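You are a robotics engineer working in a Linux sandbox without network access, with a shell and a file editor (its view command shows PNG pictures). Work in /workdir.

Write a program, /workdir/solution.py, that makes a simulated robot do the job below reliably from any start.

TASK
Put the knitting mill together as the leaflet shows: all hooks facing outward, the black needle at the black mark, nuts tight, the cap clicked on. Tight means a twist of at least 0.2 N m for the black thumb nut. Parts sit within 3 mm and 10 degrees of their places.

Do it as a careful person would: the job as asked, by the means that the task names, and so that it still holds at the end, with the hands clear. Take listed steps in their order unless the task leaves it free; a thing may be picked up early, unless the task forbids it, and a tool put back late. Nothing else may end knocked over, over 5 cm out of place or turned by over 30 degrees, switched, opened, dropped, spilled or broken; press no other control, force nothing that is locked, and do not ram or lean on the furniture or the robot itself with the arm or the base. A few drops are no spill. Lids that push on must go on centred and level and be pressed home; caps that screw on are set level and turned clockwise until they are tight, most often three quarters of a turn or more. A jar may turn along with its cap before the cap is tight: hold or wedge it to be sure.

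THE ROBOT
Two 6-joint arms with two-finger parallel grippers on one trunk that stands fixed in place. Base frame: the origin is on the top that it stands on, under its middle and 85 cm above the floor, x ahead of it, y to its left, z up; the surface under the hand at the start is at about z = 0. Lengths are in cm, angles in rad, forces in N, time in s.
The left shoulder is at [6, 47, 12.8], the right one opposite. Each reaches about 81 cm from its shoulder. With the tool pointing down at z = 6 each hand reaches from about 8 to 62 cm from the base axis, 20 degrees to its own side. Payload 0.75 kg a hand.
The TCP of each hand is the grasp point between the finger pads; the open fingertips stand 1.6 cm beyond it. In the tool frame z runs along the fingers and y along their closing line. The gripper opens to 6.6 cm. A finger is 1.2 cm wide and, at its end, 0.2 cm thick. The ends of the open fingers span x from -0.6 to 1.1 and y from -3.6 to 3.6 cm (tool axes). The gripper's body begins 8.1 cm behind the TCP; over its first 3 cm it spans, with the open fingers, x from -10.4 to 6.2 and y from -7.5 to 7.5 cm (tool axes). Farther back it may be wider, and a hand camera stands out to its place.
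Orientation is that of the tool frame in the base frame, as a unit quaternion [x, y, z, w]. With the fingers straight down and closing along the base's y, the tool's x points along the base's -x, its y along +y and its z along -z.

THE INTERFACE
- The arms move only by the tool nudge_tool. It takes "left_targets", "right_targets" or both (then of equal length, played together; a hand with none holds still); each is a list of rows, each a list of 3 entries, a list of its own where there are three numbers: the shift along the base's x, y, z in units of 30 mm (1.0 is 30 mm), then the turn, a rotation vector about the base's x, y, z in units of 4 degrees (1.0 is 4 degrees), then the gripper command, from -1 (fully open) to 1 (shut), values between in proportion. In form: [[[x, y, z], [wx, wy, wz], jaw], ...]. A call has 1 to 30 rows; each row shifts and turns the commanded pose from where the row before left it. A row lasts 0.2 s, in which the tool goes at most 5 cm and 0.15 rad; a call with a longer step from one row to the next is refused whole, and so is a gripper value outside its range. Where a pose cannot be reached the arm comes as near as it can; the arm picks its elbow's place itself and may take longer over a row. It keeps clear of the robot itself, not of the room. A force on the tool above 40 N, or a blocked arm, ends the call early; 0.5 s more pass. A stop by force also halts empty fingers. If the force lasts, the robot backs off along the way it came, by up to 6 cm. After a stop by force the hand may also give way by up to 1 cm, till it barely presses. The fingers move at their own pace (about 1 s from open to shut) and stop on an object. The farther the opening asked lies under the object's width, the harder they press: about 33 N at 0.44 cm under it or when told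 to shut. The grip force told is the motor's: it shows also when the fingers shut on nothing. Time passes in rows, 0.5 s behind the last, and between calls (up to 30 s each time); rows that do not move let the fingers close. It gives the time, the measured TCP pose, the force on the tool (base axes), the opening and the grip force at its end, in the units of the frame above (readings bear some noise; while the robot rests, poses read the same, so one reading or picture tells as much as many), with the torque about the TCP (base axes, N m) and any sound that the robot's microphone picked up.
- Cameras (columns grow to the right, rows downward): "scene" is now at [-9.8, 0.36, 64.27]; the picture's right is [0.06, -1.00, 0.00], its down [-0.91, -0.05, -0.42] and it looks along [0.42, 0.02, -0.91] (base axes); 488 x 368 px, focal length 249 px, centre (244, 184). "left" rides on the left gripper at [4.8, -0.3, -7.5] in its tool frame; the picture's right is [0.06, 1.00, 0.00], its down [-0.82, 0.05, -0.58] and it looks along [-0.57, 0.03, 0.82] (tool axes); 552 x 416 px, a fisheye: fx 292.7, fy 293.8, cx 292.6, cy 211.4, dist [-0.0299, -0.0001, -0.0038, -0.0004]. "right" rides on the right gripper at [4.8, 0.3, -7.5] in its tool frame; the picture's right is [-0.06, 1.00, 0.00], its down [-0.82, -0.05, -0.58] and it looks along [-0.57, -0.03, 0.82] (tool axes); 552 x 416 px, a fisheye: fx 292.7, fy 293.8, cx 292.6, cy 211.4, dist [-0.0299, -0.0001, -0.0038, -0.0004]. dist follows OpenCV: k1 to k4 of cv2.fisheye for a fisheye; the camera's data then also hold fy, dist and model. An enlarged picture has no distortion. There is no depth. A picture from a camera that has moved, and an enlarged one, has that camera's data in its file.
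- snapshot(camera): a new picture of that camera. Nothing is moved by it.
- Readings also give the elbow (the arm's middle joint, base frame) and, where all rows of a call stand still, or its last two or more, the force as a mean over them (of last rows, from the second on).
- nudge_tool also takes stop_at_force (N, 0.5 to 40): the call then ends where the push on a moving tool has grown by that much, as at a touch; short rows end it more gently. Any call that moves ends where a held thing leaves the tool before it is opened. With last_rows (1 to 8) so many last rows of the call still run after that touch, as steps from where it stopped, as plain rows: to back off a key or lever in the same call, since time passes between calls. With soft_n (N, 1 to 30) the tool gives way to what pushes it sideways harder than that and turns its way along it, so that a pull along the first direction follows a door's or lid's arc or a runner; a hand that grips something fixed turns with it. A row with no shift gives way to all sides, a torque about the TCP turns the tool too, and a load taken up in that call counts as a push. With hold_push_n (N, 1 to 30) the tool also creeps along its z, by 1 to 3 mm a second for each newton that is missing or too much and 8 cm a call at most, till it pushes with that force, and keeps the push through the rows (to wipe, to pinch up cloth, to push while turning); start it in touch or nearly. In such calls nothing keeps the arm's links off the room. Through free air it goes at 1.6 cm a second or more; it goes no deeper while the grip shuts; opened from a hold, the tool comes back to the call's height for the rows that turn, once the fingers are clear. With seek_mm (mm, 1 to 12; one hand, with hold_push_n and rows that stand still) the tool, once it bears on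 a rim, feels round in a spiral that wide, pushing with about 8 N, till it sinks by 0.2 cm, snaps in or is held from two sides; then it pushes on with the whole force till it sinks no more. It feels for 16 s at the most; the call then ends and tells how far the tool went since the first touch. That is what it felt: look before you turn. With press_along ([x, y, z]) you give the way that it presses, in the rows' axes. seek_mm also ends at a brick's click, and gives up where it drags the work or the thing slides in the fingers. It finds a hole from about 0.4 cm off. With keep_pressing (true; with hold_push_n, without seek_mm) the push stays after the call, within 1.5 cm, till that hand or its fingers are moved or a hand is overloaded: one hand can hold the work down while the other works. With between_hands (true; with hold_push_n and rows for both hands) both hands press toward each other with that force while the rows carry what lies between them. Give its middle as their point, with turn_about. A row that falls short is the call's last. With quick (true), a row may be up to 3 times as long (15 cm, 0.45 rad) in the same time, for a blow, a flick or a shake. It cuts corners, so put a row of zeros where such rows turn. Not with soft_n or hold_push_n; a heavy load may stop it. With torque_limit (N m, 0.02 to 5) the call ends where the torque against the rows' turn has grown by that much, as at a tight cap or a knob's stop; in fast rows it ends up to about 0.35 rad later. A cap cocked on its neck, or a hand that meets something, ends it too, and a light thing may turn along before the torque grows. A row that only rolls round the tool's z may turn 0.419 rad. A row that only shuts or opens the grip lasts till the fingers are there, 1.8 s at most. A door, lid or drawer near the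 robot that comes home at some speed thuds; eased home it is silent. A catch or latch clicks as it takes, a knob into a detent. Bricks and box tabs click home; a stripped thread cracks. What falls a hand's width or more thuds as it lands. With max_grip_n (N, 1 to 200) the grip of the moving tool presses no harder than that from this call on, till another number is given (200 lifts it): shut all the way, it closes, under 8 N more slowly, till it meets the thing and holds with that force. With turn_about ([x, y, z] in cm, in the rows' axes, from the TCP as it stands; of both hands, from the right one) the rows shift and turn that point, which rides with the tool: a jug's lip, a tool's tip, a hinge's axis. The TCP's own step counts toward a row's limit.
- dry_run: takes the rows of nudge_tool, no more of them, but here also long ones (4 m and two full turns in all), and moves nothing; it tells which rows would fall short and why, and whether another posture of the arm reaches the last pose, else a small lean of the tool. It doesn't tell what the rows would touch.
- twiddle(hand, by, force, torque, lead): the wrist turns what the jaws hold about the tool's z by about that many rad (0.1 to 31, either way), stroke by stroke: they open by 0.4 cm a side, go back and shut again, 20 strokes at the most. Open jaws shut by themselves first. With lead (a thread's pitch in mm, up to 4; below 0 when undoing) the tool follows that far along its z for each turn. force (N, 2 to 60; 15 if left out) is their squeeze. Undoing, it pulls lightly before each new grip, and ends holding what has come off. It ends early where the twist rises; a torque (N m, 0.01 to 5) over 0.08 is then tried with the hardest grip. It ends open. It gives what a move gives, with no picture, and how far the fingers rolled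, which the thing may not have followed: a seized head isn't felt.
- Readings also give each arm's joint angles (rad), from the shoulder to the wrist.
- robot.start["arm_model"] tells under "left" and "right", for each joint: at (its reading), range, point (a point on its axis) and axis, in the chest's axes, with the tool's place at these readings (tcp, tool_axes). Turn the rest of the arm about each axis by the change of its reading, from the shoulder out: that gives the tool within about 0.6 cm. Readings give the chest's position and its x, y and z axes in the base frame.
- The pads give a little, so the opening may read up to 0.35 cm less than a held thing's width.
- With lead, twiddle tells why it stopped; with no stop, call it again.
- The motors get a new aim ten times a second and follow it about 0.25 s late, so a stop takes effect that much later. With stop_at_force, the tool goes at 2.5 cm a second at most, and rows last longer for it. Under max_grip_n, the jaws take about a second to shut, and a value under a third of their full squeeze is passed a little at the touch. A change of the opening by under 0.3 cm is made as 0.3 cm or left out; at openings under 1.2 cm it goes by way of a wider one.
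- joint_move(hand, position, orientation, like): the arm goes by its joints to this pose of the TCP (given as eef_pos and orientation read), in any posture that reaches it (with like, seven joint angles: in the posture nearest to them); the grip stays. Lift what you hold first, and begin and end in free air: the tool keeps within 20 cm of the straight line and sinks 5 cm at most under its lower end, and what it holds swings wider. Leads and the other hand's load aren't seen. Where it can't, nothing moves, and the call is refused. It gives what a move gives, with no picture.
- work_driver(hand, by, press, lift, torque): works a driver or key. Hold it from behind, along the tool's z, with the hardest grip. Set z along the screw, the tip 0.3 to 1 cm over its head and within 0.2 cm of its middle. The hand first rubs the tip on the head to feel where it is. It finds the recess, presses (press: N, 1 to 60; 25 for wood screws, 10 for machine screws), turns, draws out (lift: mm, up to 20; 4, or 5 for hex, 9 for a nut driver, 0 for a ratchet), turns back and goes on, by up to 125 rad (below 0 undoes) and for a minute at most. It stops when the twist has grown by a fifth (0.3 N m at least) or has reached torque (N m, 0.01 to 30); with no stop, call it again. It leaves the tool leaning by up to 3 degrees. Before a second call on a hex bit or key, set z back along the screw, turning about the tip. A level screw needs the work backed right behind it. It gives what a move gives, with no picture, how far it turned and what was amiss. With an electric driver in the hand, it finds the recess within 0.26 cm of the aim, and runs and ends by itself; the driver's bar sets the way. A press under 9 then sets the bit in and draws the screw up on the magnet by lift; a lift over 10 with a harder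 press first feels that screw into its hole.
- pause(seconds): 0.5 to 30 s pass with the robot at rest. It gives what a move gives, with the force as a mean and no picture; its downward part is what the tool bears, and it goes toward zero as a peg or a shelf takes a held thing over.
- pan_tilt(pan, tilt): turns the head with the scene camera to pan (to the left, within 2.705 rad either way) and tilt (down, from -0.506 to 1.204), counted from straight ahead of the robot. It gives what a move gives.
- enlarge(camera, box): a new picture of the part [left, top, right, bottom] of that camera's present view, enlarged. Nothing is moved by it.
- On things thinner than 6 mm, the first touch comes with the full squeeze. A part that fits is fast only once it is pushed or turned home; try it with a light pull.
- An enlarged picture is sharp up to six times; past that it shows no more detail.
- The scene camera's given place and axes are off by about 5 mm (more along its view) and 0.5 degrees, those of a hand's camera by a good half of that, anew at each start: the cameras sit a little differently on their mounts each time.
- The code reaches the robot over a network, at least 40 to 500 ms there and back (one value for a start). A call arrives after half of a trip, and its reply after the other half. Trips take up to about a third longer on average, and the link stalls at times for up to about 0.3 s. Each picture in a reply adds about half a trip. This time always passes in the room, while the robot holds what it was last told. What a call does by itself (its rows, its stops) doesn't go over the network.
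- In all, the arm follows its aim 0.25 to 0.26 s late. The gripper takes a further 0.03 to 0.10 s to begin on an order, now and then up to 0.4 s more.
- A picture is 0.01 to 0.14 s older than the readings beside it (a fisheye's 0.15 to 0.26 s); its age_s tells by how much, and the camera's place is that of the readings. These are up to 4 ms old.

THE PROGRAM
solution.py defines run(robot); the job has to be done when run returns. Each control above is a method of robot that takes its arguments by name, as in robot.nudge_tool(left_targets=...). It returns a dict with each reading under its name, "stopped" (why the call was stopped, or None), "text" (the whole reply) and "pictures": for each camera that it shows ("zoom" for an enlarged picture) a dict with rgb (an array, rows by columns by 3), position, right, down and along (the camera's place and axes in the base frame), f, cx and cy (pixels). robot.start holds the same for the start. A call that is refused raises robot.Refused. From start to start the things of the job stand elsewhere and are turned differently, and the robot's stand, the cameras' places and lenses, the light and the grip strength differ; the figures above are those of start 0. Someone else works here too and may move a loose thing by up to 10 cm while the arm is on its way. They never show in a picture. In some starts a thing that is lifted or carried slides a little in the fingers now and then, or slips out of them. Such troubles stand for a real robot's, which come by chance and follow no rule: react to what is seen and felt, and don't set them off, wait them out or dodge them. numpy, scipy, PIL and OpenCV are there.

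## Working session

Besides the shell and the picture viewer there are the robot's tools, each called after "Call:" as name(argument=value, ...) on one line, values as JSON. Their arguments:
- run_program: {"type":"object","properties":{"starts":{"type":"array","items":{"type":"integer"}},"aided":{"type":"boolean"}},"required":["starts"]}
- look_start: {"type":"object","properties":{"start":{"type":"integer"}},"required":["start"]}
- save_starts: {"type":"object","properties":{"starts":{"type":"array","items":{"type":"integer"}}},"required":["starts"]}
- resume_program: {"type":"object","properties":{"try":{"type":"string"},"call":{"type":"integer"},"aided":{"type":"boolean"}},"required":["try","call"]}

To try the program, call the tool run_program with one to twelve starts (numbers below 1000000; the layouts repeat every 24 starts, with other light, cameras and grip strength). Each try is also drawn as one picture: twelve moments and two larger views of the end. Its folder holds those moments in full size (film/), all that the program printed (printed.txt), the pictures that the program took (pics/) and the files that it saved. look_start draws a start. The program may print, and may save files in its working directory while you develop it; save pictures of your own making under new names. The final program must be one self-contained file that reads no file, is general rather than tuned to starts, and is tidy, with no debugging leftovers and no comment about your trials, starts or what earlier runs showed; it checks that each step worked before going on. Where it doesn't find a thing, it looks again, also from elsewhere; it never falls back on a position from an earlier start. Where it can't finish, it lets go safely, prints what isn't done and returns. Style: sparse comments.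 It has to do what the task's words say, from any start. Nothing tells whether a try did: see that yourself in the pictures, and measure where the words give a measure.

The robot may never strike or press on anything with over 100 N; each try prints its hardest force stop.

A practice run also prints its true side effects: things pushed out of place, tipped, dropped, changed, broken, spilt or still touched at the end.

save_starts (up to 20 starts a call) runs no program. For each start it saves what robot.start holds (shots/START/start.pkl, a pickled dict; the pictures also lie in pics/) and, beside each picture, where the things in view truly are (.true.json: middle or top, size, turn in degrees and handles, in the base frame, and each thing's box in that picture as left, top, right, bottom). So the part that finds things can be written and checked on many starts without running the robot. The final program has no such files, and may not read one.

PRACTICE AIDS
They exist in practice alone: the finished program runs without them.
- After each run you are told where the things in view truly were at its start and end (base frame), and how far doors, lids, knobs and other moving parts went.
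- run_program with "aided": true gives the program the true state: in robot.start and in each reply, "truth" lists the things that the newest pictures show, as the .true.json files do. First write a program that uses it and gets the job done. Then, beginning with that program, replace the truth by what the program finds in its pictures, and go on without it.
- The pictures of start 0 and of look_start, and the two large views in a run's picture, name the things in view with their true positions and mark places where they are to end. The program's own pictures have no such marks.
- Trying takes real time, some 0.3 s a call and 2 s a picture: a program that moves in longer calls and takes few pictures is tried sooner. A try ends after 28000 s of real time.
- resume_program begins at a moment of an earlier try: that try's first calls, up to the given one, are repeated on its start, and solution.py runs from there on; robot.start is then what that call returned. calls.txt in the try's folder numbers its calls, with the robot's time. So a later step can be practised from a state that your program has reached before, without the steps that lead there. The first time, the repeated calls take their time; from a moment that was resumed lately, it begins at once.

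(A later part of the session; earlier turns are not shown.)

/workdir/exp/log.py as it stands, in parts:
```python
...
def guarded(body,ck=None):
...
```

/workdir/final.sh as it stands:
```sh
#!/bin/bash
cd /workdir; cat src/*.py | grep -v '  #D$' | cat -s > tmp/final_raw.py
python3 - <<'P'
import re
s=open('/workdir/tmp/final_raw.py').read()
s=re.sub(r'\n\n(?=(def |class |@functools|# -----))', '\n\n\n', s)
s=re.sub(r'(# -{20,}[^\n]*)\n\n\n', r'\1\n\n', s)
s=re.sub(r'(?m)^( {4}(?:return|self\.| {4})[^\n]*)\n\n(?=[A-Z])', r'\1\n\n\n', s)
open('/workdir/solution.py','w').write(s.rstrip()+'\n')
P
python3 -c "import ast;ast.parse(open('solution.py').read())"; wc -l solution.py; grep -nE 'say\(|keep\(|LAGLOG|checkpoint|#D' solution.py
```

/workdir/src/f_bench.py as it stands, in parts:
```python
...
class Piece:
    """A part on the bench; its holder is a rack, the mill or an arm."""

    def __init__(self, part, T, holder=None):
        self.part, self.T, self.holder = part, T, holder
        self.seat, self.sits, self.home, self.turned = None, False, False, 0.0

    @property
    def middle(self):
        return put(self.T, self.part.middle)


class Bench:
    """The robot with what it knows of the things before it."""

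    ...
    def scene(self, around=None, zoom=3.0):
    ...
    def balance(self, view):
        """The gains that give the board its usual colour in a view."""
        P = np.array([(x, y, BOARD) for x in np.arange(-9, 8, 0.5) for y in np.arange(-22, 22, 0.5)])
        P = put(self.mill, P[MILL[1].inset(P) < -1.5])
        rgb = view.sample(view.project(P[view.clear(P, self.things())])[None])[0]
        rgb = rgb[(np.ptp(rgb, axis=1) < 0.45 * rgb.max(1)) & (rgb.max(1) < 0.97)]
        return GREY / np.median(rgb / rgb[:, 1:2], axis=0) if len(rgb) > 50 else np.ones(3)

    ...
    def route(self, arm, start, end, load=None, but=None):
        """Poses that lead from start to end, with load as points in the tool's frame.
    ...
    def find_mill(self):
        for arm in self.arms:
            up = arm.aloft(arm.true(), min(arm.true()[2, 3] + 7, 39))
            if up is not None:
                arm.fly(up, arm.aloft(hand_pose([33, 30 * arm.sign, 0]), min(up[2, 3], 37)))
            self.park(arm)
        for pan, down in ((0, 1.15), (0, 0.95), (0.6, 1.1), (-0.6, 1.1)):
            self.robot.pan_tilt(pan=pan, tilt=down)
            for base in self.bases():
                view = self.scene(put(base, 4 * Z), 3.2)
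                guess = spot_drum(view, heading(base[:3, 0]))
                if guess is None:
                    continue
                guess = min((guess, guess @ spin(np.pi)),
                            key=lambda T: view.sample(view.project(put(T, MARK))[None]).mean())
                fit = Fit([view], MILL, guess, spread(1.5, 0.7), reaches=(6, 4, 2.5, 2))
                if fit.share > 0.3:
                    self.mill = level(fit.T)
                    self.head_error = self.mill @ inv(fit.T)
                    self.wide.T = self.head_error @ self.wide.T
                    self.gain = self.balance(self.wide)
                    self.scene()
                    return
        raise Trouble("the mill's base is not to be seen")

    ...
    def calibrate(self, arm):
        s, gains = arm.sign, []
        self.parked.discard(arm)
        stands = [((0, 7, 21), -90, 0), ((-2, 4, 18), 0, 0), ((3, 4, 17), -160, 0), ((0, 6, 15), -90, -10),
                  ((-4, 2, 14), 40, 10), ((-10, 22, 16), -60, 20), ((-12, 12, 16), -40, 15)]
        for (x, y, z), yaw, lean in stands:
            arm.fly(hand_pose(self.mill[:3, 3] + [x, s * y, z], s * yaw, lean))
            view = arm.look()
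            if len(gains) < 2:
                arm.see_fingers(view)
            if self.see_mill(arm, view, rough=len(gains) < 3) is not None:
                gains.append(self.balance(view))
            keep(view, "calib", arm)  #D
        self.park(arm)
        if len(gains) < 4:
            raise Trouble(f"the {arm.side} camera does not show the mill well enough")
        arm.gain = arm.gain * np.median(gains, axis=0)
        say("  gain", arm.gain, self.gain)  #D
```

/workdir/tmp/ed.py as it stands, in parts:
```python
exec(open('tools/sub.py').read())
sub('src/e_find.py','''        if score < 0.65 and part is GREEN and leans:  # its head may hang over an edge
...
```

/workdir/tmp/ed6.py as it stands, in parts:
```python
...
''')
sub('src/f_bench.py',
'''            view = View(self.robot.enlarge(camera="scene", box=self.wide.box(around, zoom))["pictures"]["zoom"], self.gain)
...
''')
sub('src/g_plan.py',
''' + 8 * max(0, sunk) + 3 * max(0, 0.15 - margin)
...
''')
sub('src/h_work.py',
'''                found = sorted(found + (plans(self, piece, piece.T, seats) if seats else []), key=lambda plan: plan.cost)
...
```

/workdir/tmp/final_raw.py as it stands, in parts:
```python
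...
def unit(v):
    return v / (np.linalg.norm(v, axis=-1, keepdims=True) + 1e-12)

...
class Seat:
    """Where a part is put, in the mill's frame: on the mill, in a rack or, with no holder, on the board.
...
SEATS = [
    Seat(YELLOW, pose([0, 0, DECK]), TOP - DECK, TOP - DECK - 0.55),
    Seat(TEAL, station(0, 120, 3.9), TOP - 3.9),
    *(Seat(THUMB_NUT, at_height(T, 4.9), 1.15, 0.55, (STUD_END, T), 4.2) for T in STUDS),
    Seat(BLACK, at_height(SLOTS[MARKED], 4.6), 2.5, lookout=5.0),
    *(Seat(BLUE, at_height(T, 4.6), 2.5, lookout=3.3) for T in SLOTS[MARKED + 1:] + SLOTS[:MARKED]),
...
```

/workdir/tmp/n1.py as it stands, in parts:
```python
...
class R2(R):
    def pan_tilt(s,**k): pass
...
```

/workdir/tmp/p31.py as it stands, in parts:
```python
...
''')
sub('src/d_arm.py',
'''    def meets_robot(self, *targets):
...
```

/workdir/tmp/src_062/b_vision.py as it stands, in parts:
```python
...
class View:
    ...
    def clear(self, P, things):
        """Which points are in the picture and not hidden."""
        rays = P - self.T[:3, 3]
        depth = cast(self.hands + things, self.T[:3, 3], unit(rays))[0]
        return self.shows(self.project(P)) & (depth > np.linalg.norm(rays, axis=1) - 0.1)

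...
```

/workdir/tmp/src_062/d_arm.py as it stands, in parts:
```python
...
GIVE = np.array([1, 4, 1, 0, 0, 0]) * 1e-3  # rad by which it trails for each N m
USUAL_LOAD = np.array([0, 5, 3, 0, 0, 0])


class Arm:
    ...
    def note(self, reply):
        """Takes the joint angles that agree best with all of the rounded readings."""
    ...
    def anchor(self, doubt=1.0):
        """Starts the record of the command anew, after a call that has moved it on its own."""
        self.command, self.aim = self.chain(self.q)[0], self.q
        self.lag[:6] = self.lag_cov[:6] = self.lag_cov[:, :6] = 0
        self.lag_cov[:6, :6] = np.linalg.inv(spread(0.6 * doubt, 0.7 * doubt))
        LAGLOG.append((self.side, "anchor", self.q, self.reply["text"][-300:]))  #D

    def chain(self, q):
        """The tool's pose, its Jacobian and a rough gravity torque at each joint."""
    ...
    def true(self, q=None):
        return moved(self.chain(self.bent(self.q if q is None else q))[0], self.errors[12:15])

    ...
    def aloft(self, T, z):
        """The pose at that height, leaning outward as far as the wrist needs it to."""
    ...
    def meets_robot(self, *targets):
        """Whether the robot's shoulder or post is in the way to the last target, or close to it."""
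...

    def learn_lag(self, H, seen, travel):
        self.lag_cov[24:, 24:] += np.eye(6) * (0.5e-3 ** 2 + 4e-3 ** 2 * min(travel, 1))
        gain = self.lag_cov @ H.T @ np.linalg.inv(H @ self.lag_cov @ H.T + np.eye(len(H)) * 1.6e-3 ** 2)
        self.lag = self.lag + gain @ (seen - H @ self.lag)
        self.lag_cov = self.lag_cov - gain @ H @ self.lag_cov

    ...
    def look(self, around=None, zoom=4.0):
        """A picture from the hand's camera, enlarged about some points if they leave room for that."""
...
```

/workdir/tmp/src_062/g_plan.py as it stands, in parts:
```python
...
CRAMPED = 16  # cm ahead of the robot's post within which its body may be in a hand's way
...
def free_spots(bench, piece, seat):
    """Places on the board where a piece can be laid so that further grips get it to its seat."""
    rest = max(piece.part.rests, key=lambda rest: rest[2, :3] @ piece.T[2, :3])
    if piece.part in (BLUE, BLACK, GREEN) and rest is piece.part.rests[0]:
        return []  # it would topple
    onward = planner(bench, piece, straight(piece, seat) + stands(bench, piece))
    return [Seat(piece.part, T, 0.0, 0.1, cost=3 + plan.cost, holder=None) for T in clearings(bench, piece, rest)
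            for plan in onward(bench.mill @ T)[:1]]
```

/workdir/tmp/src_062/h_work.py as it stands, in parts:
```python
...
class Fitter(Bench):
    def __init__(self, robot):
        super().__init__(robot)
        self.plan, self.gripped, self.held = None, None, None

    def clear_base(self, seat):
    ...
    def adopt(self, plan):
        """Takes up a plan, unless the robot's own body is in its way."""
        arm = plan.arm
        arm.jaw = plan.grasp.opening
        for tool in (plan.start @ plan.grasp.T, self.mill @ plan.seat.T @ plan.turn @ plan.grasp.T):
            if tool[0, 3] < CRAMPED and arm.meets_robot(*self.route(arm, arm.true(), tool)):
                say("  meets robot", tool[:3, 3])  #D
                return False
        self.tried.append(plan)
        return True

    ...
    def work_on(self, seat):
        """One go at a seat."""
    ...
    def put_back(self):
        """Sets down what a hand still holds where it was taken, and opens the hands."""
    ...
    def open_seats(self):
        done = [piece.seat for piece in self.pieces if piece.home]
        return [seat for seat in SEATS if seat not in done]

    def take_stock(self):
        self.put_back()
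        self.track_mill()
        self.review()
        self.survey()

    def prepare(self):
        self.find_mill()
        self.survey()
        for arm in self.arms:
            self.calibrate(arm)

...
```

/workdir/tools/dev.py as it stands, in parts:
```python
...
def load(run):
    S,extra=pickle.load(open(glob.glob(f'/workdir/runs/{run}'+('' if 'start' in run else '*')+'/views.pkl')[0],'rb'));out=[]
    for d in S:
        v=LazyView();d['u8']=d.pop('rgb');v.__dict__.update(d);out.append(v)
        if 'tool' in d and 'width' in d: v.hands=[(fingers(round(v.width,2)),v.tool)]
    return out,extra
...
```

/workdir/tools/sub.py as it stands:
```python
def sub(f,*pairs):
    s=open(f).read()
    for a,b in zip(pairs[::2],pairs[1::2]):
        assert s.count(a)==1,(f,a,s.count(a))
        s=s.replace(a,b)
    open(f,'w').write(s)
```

View /workdir/tmp/v139.png

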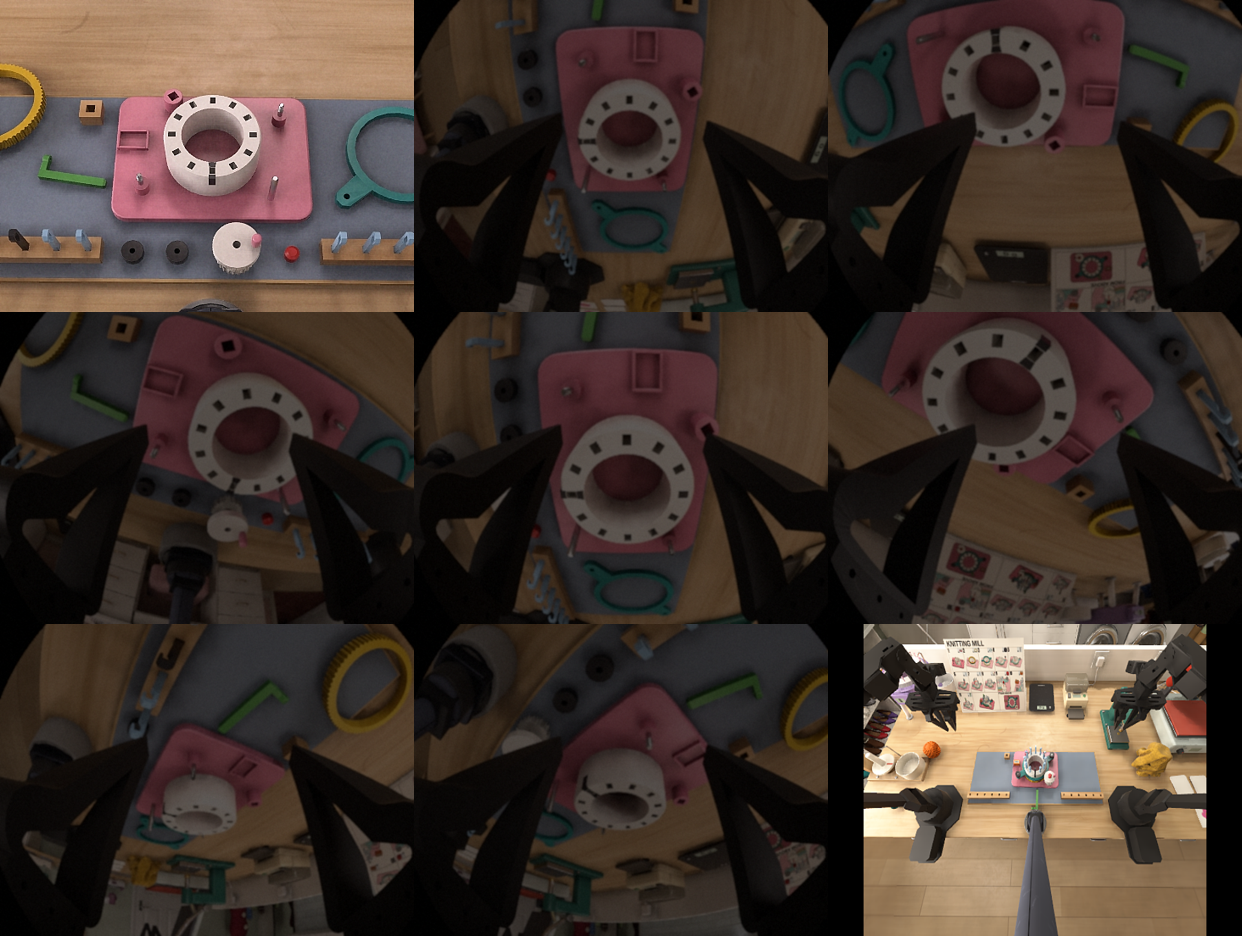

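```bash
cd /workdir && sed -n '/^class View/,/def project/p' src/b_vision.py; sed -n '/^def likeness/,/^class /p' src/b_vision.py | head -24; python3 - <<'E'
import glob,pickle,numpy as np
from PIL import Image
R={}
for d in sorted(glob.glob('runs/06[0-3]_*')):
    P=sorted(glob.glob(d+'/pics/*.png'),key=lambda f:int(f.split('/')[-1].split('_')[0]))[3:]
    for c in('scene','left','right'):
        f=[p for p in P if p.endswith(c+'.png')][:1]
        if f: R.setdefault(c,[]).append((round(float(np.percentile(np.array(Image.open(f[0]).convert('RGB')).min(2),98.5))/255,2),d[-3:]))
for c in R: print(c,sorted(R[c])[:7],np.median([v for v,_ in R[c]]),max(R[c]))
E=[]
for f in glob.glob('shots/*/start.pkl'):
    s=pickle.load(open(f,'rb'));E+=[(s[k+'_joint angles'][3],f[6:9],k) for k in('left','right')]
print(len(E),sorted(E)[:8])
E
```

```text
class View:
    def __init__(self, picture, gain=1.0):
        self.rgb = np.minimum(np.asarray(picture["rgb"]) / 255 * gain, 1).astype(np.float32)
        axes = np.array([picture["right"], picture["down"], picture["along"]], float).T
        self.T = pose(picture["position"], Rotation.from_matrix(axes).as_matrix())
        self.f = np.array([picture["f"], picture.get("fy", picture["f"])], float)
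        self.c = np.array([picture["cx"], picture["cy"]], float) - 0.5
        self.dist = picture["dist"] if picture.get("model") == "fisheye" else None
        self.size = np.array(self.rgb.shape[1::-1])
        self.hands = []

    def stretch(self, angle):
        return 1 + sum(k * angle ** (2 * i + 2) for i, k in enumerate(self.dist))

    def project(self, P):
def likeness(colour, rgb, around=0.62):
    """How much each pixel looks like the colour, from 0 to 1, amid things as bright as around."""
    h, s, v = np.moveaxis(cv2.cvtColor(rgb.astype(np.float32), cv2.COLOR_RGB2HSV), -1, 0)
    if colour == "white":
        return ramp(v, 0.4, 0.65) * ramp(s, 0.3, 0.16)
    if colour == "pale":
        return ramp(v, 0.25, 0.4) * ramp(s, 0.32, 0.22) * ramp(rgb[..., 2] / (rgb[..., 0] + 0.01), 1.06, 0.98)
    if colour == "black":
        return ramp(v / around, 0.8, 0.56) * ramp(s * v, 0.16, 0.08)
    cool = (rgb[..., 1] - rgb[..., 0]) / (v + 0.03)
    if colour == "blue":
        return ramp(abs(h - 205), 34, 22) * ramp(cool, 0.09, 0.125) * ramp(v, 0.08, 0.18)
    if colour == "bluish":
        return ramp(abs(h - 195), 50, 38) * ramp(cool, 0.045, 0.075) * ramp(v, 0.08, 0.18)
    hue, width, faint, sure, slope = HUES[colour]
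    off = wrap(h - hue, 360)
    s = s - slope * off * (ramp(v, 0.95, 0.82) if colour == "orange" else 1)  # overexposed orange turns yellowish
    return ramp(abs(off), 1.3 * width, 0.8 * width) * ramp(s, faint, sure) * ramp(v, 0.08, 0.18)


class View:
scene [(0.57, '121'), (0.62, '116'), (0.63, '124'), (0.64, '131'), (0.66, '135'), (0.68, '130'), (0.68, '130')] 0.78 (0.99, '178')
left [(0.3, '139'), (0.76, '124'), (0.78, '121'), (0.84, '135'), (0.85, 't95'), (0.87, '131'), (0.87, '143')] 0.93 (1.0, '140')
right [(0.81, '114'), (0.81, '124'), (0.81, '127'), (0.83, 't93'), (0.84, '144'), (0.85, '120'), (0.85, '130')] 0.9299999999999999 (1.0, '140')
52 [(0.201, '145', 'right'), (1.257, '1/s', 'right'), (1.257, '11/', 'right'), (1.257, '12/', 'right'), (1.257, '18/', 'right'), (1.257, '3/s', 'right'), (1.257, '7/s', 'right'), (1.257, '9/s', 'right')]
```

```bash
cd /workdir && python3 - <<'E'
exec(open('tools/sub.py').read())
sub('src/b_vision.py',"""    def stretch(self, angle):
""","""    @property
    def white(self):
        \"\"\"How bright the whitest things in view are.\"\"\"
        return max(float(np.percentile(self.rgb.min(2), 98.5)), 0.05)

    def stretch(self, angle):
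""")
sub('src/f_bench.py',"""            view = arm.look()
            if len(gains) < 2:
""","""            view = arm.look()
            if not gains and view.white < 0.7:  # a dim camera
                arm.gain = arm.gain * 0.9 / view.white
                view = arm.look()
            if len(gains) < 2:
""")
sub('src/f_bench.py',"""        for arm in self.arms:
            up = arm.aloft(arm.true(), min(arm.true()[2, 3] + 7, 39))
""","""        for arm in self.arms:
            if arm.q[2] < STRETCHED:
                arm.fold()
            up = arm.aloft(arm.true(), min(arm.true()[2, 3] + 7, 39))
""")
sub('src/f_bench.py',"""            self.robot.pan_tilt(pan=pan, tilt=down)
""","""            self.robot.pan_tilt(pan=pan, tilt=down)
            if self.scene().white < 0.5:  # a dim camera
                self.gain = self.gain * 0.75 / self.wide.white
""")
sub('src/f_bench.py',"self.gain = self.balance(self.wide)","self.gain = self.gain * self.balance(self.wide)")
sub('src/d_arm.py',"""USUAL_LOAD = np.array([0, 5, 3, 0, 0, 0])
""","""USUAL_LOAD = np.array([0, 5, 3, 0, 0, 0])
STRETCHED = 0.7  # rad of elbow bend under which friction may read as a great force on the tool
""")
sub('src/d_arm.py',"""    def learn_lag(self, H, seen, travel):
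""","""    def fold(self):
        \"\"\"Draws the hand in toward its shoulder, moving by the joints.\"\"\"
        T = self.chain(self.q)[0]
        place = T[:3, 3] + 12 * unit((self.points[0] - T[:3, 3]) * [1, 1, 0]) + 3 * Z
        like = np.array(self.reply[self.side + "_joint angles"])
        like[self.joints] = np.r_[self.q[0], self.q[1] - 0.4, self.q[2] + 0.8, self.q[3:]]
        self.note(self.robot.joint_move(hand=self.side, position=place.tolist(), like=like.tolist(),
                                        orientation=Rotation.from_matrix(T[:3, :3]).as_quat().tolist()))
        self.anchor()

    def learn_lag(self, H, seen, travel):
""")
sub('src/g_plan.py',"""    return [Seat(piece.part, T, 0.0, 0.1, cost=3 + plan.cost, holder=None) for T in clearings(bench, piece, rest)
            for plan in onward(bench.mill @ T)[:1]]
""","""    return [Seat(piece.part, T, 0.0, 0.1, cost=3 + plan.cost + 8 * ((bench.mill @ T)[0, 3] < CRAMPED), holder=None)
            for T in clearings(bench, piece, rest) for plan in onward(bench.mill @ T)[:1]]
""")
sub('src/h_work.py',"""            if tool[0, 3] < CRAMPED and arm.meets_robot(*self.route(arm, arm.true(), tool)):
""","""            way = arm, tool.round(2).tobytes()
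            if way in self.barred or tool[0, 3] < CRAMPED and arm.meets_robot(*self.route(arm, arm.true(), tool)):
                self.barred.add(way)
""")
sub('src/h_work.py',"""        self.plan, self.gripped, self.held = None, None, None
""","""        self.plan, self.gripped, self.held, self.barred = None, None, None, set()
""")
sub('src/h_work.py',"""    def take_stock(self):
        self.put_back()
""","""    def take_stock(self):
        self.barred.clear()
        self.put_back()
""")
E
cat > exp/e23.py <<'E'
def body(B,robot):
    B.prepare()
    for a in B.arms: print(a.side,a.gain,a.q,len(a.sightings))
    B.work_on(SEATS[0]);print(len(B.open_seats()),B.gain)
run=guarded(body)
E
./mk.sh exp/e23.py
```

```text
(no output)
```

Call:
run_program(starts=[145,139], aided=true)

```text
start 145: the program ran to its end; ended at 140 s after 71 calls; force stops 0; side effects: none; picture: runs/065_start145/film.png
truly, at the start (base frame, cm): yellow gear ring middle [29.7, 35.4, 1.3], turned -26.0 degrees; teal clamp ring middle [24.8, -24.0, 1.4], turned -50.0 degrees; black hook needle middle [11.0, 21.4, 4.5], turned -180.0 degrees; blue hook needle middle [11.0, 17.8, 4.5], turned -180.0 degrees; blue hook needle middle [11.0, 14.2, 4.5], turned -180.0 degrees; blue hook needle middle [11.1, -14.2, 4.5], turned -180.0 degrees; blue hook needle middle [11.1, -17.8, 4.5], turned -180.0 degrees; blue hook needle middle [11.1, -21.4, 4.5], turned -180.0 degrees; blue hook needle middle [11.1, -25.0, 4.5], turned -180.0 degrees; blue hook needle middle [11.1, -28.6, 4.5], turned -180.0 degrees; blue hook needle middle [11.1, -32.2, 4.5], turned -180.0 degrees; blue hook needle middle [11.0, 32.2, 4.5], turned -180.0 degrees; blue hook needle middle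 [11.0, 28.6, 4.5], turned -180.0 degrees; blue hook needle middle [11.0, 25.0, 4.5], turned -180.0 degrees; white crank wheel middle [10.9, -2.8, 4.2], turned -90.0 degrees; green yarn guide middle [36.3, 14.9, 1.2], turned -28.0 degrees
truly, at the end (base frame, cm): yellow gear ring middle [23.9, 0.0, 3.0], turned -126.0 degrees; teal clamp ring middle [24.8, -24.0, 1.4], turned -50.0 degrees; black hook needle middle [11.0, 21.4, 4.5], turned -180.0 degrees; blue hook needle middle [11.0, 17.8, 4.5], turned -180.0 degrees; blue hook needle middle [11.0, 14.2, 4.5], turned -180.0 degrees; blue hook needle middle [11.1, -14.2, 4.5], turned -180.0 degrees; blue hook needle middle [11.1, -17.8, 4.5], turned -180.0 degrees; blue hook needle middle [11.1, -21.4, 4.5], turned -180.0 degrees; blue hook needle middle [11.1, -25.0, 4.5], turned -180.0 degrees; blue hook needle middle [11.1, -28.6, 4.5], turned -180.0 degrees; blue hook needle middle [11.1, -32.2, 4.5], turned -180.0 degrees; blue hook needle middle [11.0, 32.2, 4.5], turned -180.0 degrees; blue hook needle middle [11.0, 28.6, 4.5], turned -180.0 degrees; blue hook needle middle [11.0, 25.0, 4.5], turned -180.0 degrees; white crank wheel middle [10.9, -2.8, 4.2], turned -90.0 degrees; green yarn guide middle [36.3, 14.9, 1.2], turned -28.0 degrees
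left [1.02 1.   0.98] [ 0.61 -0.33  1.8   0.07  1.72  0.58] 9
right [0.98 1.   1.  ] [ 0.63 -0.33  1.8  -0.05  1.71  0.7 ] 9
19 [1.04 1.   0.95]

start 139: the program ran to its end; ended at 140 s after 70 calls; force stops 0; side effects: none; picture: runs/065_start139/film.png
truly, at the start (base frame, cm): yellow gear ring middle [31.4, 29.2, 1.5], turned 96.0 degrees; teal clamp ring middle [24.8, -24.0, 1.4], turned -50.0 degrees; black hook needle middle [11.0, 21.4, 4.5], turned -180.0 degrees; blue hook needle middle [11.0, 17.8, 4.5], turned -180.0 degrees; blue hook needle middle [11.0, 14.2, 4.5], turned -180.0 degrees; blue hook needle middle [11.0, -14.2, 4.5], turned -180.0 degrees; blue hook needle middle [11.0, -17.8, 4.5], turned -180.0 degrees; blue hook needle middle [11.0, -21.4, 4.5], turned -180.0 degrees; blue hook needle middle [11.0, -25.0, 4.5], turned -180.0 degrees; blue hook needle middle [11.0, -28.6, 4.5], turned -180.0 degrees; blue hook needle middle [11.0, -32.2, 4.5], turned -180.0 degrees; blue hook needle middle [11.0, 32.2, 4.5], turned -180.0 degrees; blue hook needle middle [11.0, 28.6, 4.5], turned -180.0 degrees; blue hook needle middle [11.0, 25.0, 4.5], turned -180.0 degrees; white crank wheel middle [10.9, -2.8, 4.2], turned -90.0 degrees; green yarn guide middle [21.9, 17.2, 1.5], turned 171.0 degrees
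truly, at the end (base frame, cm): yellow gear ring middle [24.1, 0.0, 3.0], turned 95.0 degrees; teal clamp ring middle [24.8, -24.0, 1.4], turned -50.0 degrees; black hook needle middle [11.0, 21.4, 4.5], turned -180.0 degrees; blue hook needle middle [11.0, 17.8, 4.5], turned -180.0 degrees; blue hook needle middle [11.0, -14.2, 4.5], turned -180.0 degrees; blue hook needle middle [11.0, -17.8, 4.5], turned -180.0 degrees; blue hook needle middle [11.0, -21.4, 4.5], turned -180.0 degrees; blue hook needle middle [11.0, -25.0, 4.5], turned -180.0 degrees; blue hook needle middle [11.0, -28.6, 4.5], turned -180.0 degrees; blue hook needle middle [11.0, -32.2, 4.5], turned -180.0 degrees; blue hook needle middle [11.0, 32.2, 4.5], turned -180.0 degrees; blue hook needle middle [11.0, 28.6, 4.5], turned -180.0 degrees; blue hook needle middle [11.0, 25.0, 4.5], turned -180.0 degrees; white crank wheel middle [10.9, -2.8, 4.2], turned -90.0 degrees; green yarn guide middle [21.9, 17.2, 1.5], turned 171.0 degrees; orange row counter middle [0.2, 24.3, 1.1], turned -146.0 degrees
left [3.07 3.33 3.34] [ 0.67 -0.36  1.83  0.01  1.68  0.72] 9
right [0.98 1.   0.99] [ 0.64 -0.37  1.84 -0.    1.66  0.56] 9
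19 [0.94 1.   0.97]
```

```bash
cd /workdir && ./final.sh; echo long:; awk 'length>120' solution.py; cp solution.py tmp/final_066.py; diff tmp/final_063.py solution.py | grep -c '^[<>]'; tail -22 solution.py | head -8; stat -c '%y %z %n' runs/06[1-5]_start{124,130,154,136,140,146,178,145} 2>/dev/null | cut -c1-19,36-55,72-; stat -c '%z %n' runs/062_start130/{ck49.pkl,log.txt} tmp/src_062 | cut -c1-19,36-
```

```text
1974 solution.py
long:
36
            except (Trouble, self.robot.Refused):
                self.tried += self.tried[-1:] * 2 * sure
                sure = False


def run(robot):
    fitter = Fitter(robot)
    try:
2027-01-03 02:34:39 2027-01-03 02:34:39 runs/061_start124
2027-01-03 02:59:23 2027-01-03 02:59:23 runs/061_start130
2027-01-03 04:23:30 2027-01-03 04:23:30 runs/062_start130
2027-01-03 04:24:01 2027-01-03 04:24:01 runs/062_start154
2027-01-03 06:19:54 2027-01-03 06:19:54 runs/063_start136
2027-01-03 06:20:15 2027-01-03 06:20:15 runs/063_start140
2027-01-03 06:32:46 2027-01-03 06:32:46 runs/063_start146
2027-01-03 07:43:10 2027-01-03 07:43:10 runs/063_start178
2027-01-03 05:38:50 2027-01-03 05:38:50 runs/063_start145
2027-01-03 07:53:54 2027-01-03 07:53:54 runs/065_start145
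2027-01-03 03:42:22 runs/062_start130/ck49.pkl
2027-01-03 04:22:55 runs/062_start130/log.txt
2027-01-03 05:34:58 tmp/src_062
```

```bash
cd /workdir && cp tmp/final_063.py solution.py; for r in 060 061 063; do for d in runs/${r}_start*; do printf "%s:%s " ${d##*start} $(stat -c %y $d | cut -c12-16); done; echo; done; stat -c '%y %n' tmp/final_060.py tmp/src_061 | cut -c12-19,36-
```

```text
114:01:17 115:01:21 116:01:33 117:01:14 118:01:20 119:01:21 120:01:17 121:01:23 122:01:21 123:01:15 93:01:13 95:01:17 
124:02:34 125:02:36 126:02:42 127:02:32 128:02:33 129:02:33 130:02:59 131:02:37 132:02:36 133:02:39 134:02:32 135:02:35 
136:06:19 137:06:23 138:06:23 139:05:40 140:06:20 141:06:19 142:06:24 143:06:22 144:06:20 145:05:38 146:06:32 178:07:43 
01:49:42 tmp/final_060.py
03:34:27 tmp/src_061
```

Call:
run_program(starts=[145], aided=true)

```text
start 145: the program ran to its end; ended at 10 s after 6 calls; force stops 2, the hardest at 40 N; side effects: none; picture: runs/066_start145/film.png
truly, at the start (base frame, cm): yellow gear ring middle [29.7, 35.4, 1.3], turned -26.0 degrees; teal clamp ring middle [24.8, -24.0, 1.4], turned -50.0 degrees; black hook needle middle [11.0, 21.4, 4.5], turned -180.0 degrees; blue hook needle middle [11.0, 17.8, 4.5], turned -180.0 degrees; blue hook needle middle [11.0, 14.2, 4.5], turned -180.0 degrees; blue hook needle middle [11.1, -14.2, 4.5], turned -180.0 degrees; blue hook needle middle [11.1, -17.8, 4.5], turned -180.0 degrees; blue hook needle middle [11.1, -21.4, 4.5], turned -180.0 degrees; blue hook needle middle [11.1, -25.0, 4.5], turned -180.0 degrees; blue hook needle middle [11.1, -28.6, 4.5], turned -180.0 degrees; blue hook needle middle [11.1, -32.2, 4.5], turned -180.0 degrees; blue hook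 needle middle [11.0, 32.2, 4.5], turned -180.0 degrees; blue hook needle middle [11.0, 28.6, 4.5], turned -180.0 degrees; blue hook needle middle [11.0, 25.0, 4.5], turned -180.0 degrees; white crank wheel middle [10.9, -2.8, 4.2], turned -90.0 degrees; green yarn guide middle [36.3, 14.9, 1.2], turned -28.0 degrees
truly, at the end (base frame, cm): yellow gear ring middle [29.7, 35.4, 1.3], turned -26.0 degrees; teal clamp ring middle [24.8, -24.0, 1.4], turned -50.0 degrees; black hook needle middle [11.0, 21.4, 4.5], turned -180.0 degrees; blue hook needle middle [11.0, 17.8, 4.5], turned -180.0 degrees; blue hook needle middle [11.0, 14.2, 4.5], turned -180.0 degrees; blue hook needle middle [11.1, -14.2, 4.5], turned -180.0 degrees; blue hook needle middle [11.1, -17.8, 4.5], turned -180.0 degrees; blue hook needle middle [11.1, -21.4, 4.5], turned -180.0 degrees; blue hook needle middle [11.1, -25.0, 4.5], turned -180.0 degrees; blue hook needle middle [11.1, -28.6, 4.5], turned -180.0 degrees; blue hook needle middle [11.1, -32.2, 4.5], turned -180.0 degrees; blue hook needle middle [11.0, 32.2, 4.5], turned -180.0 degrees; blue hook needle middle [11.0, 28.6, 4.5], turned -180.0 degrees; blue hook needle middle [11.0, 25.0, 4.5], turned -180.0 degrees; white crank wheel middle [10.9, -2.8, 4.2], turned -90.0 degrees; green yarn guide middle [36.3, 14.9, 1.2], turned -28.0 degrees
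Stopped: the right arm was stopped on its way: stopped in row 5 (right hand): the force on the tool passed its limit at 40 N (the readings are from after the stop); the commanded pose is now the measured one.
Not fitted: yellow gear ring, teal clamp ring, black thumb nut, black thumb nut, black needle, blue needle, blue needle, blue needle, blue needle, blue needle, blue needle, blue needle, blue needle, blue needle, blue needle, blue needle, white crank wheel, red cap, orange row counter, green yarn guide
```

```bash
cd /workdir && cp tmp/final_066.py solution.py && grep -c 'def fold' solution.py
```

```text
1
```

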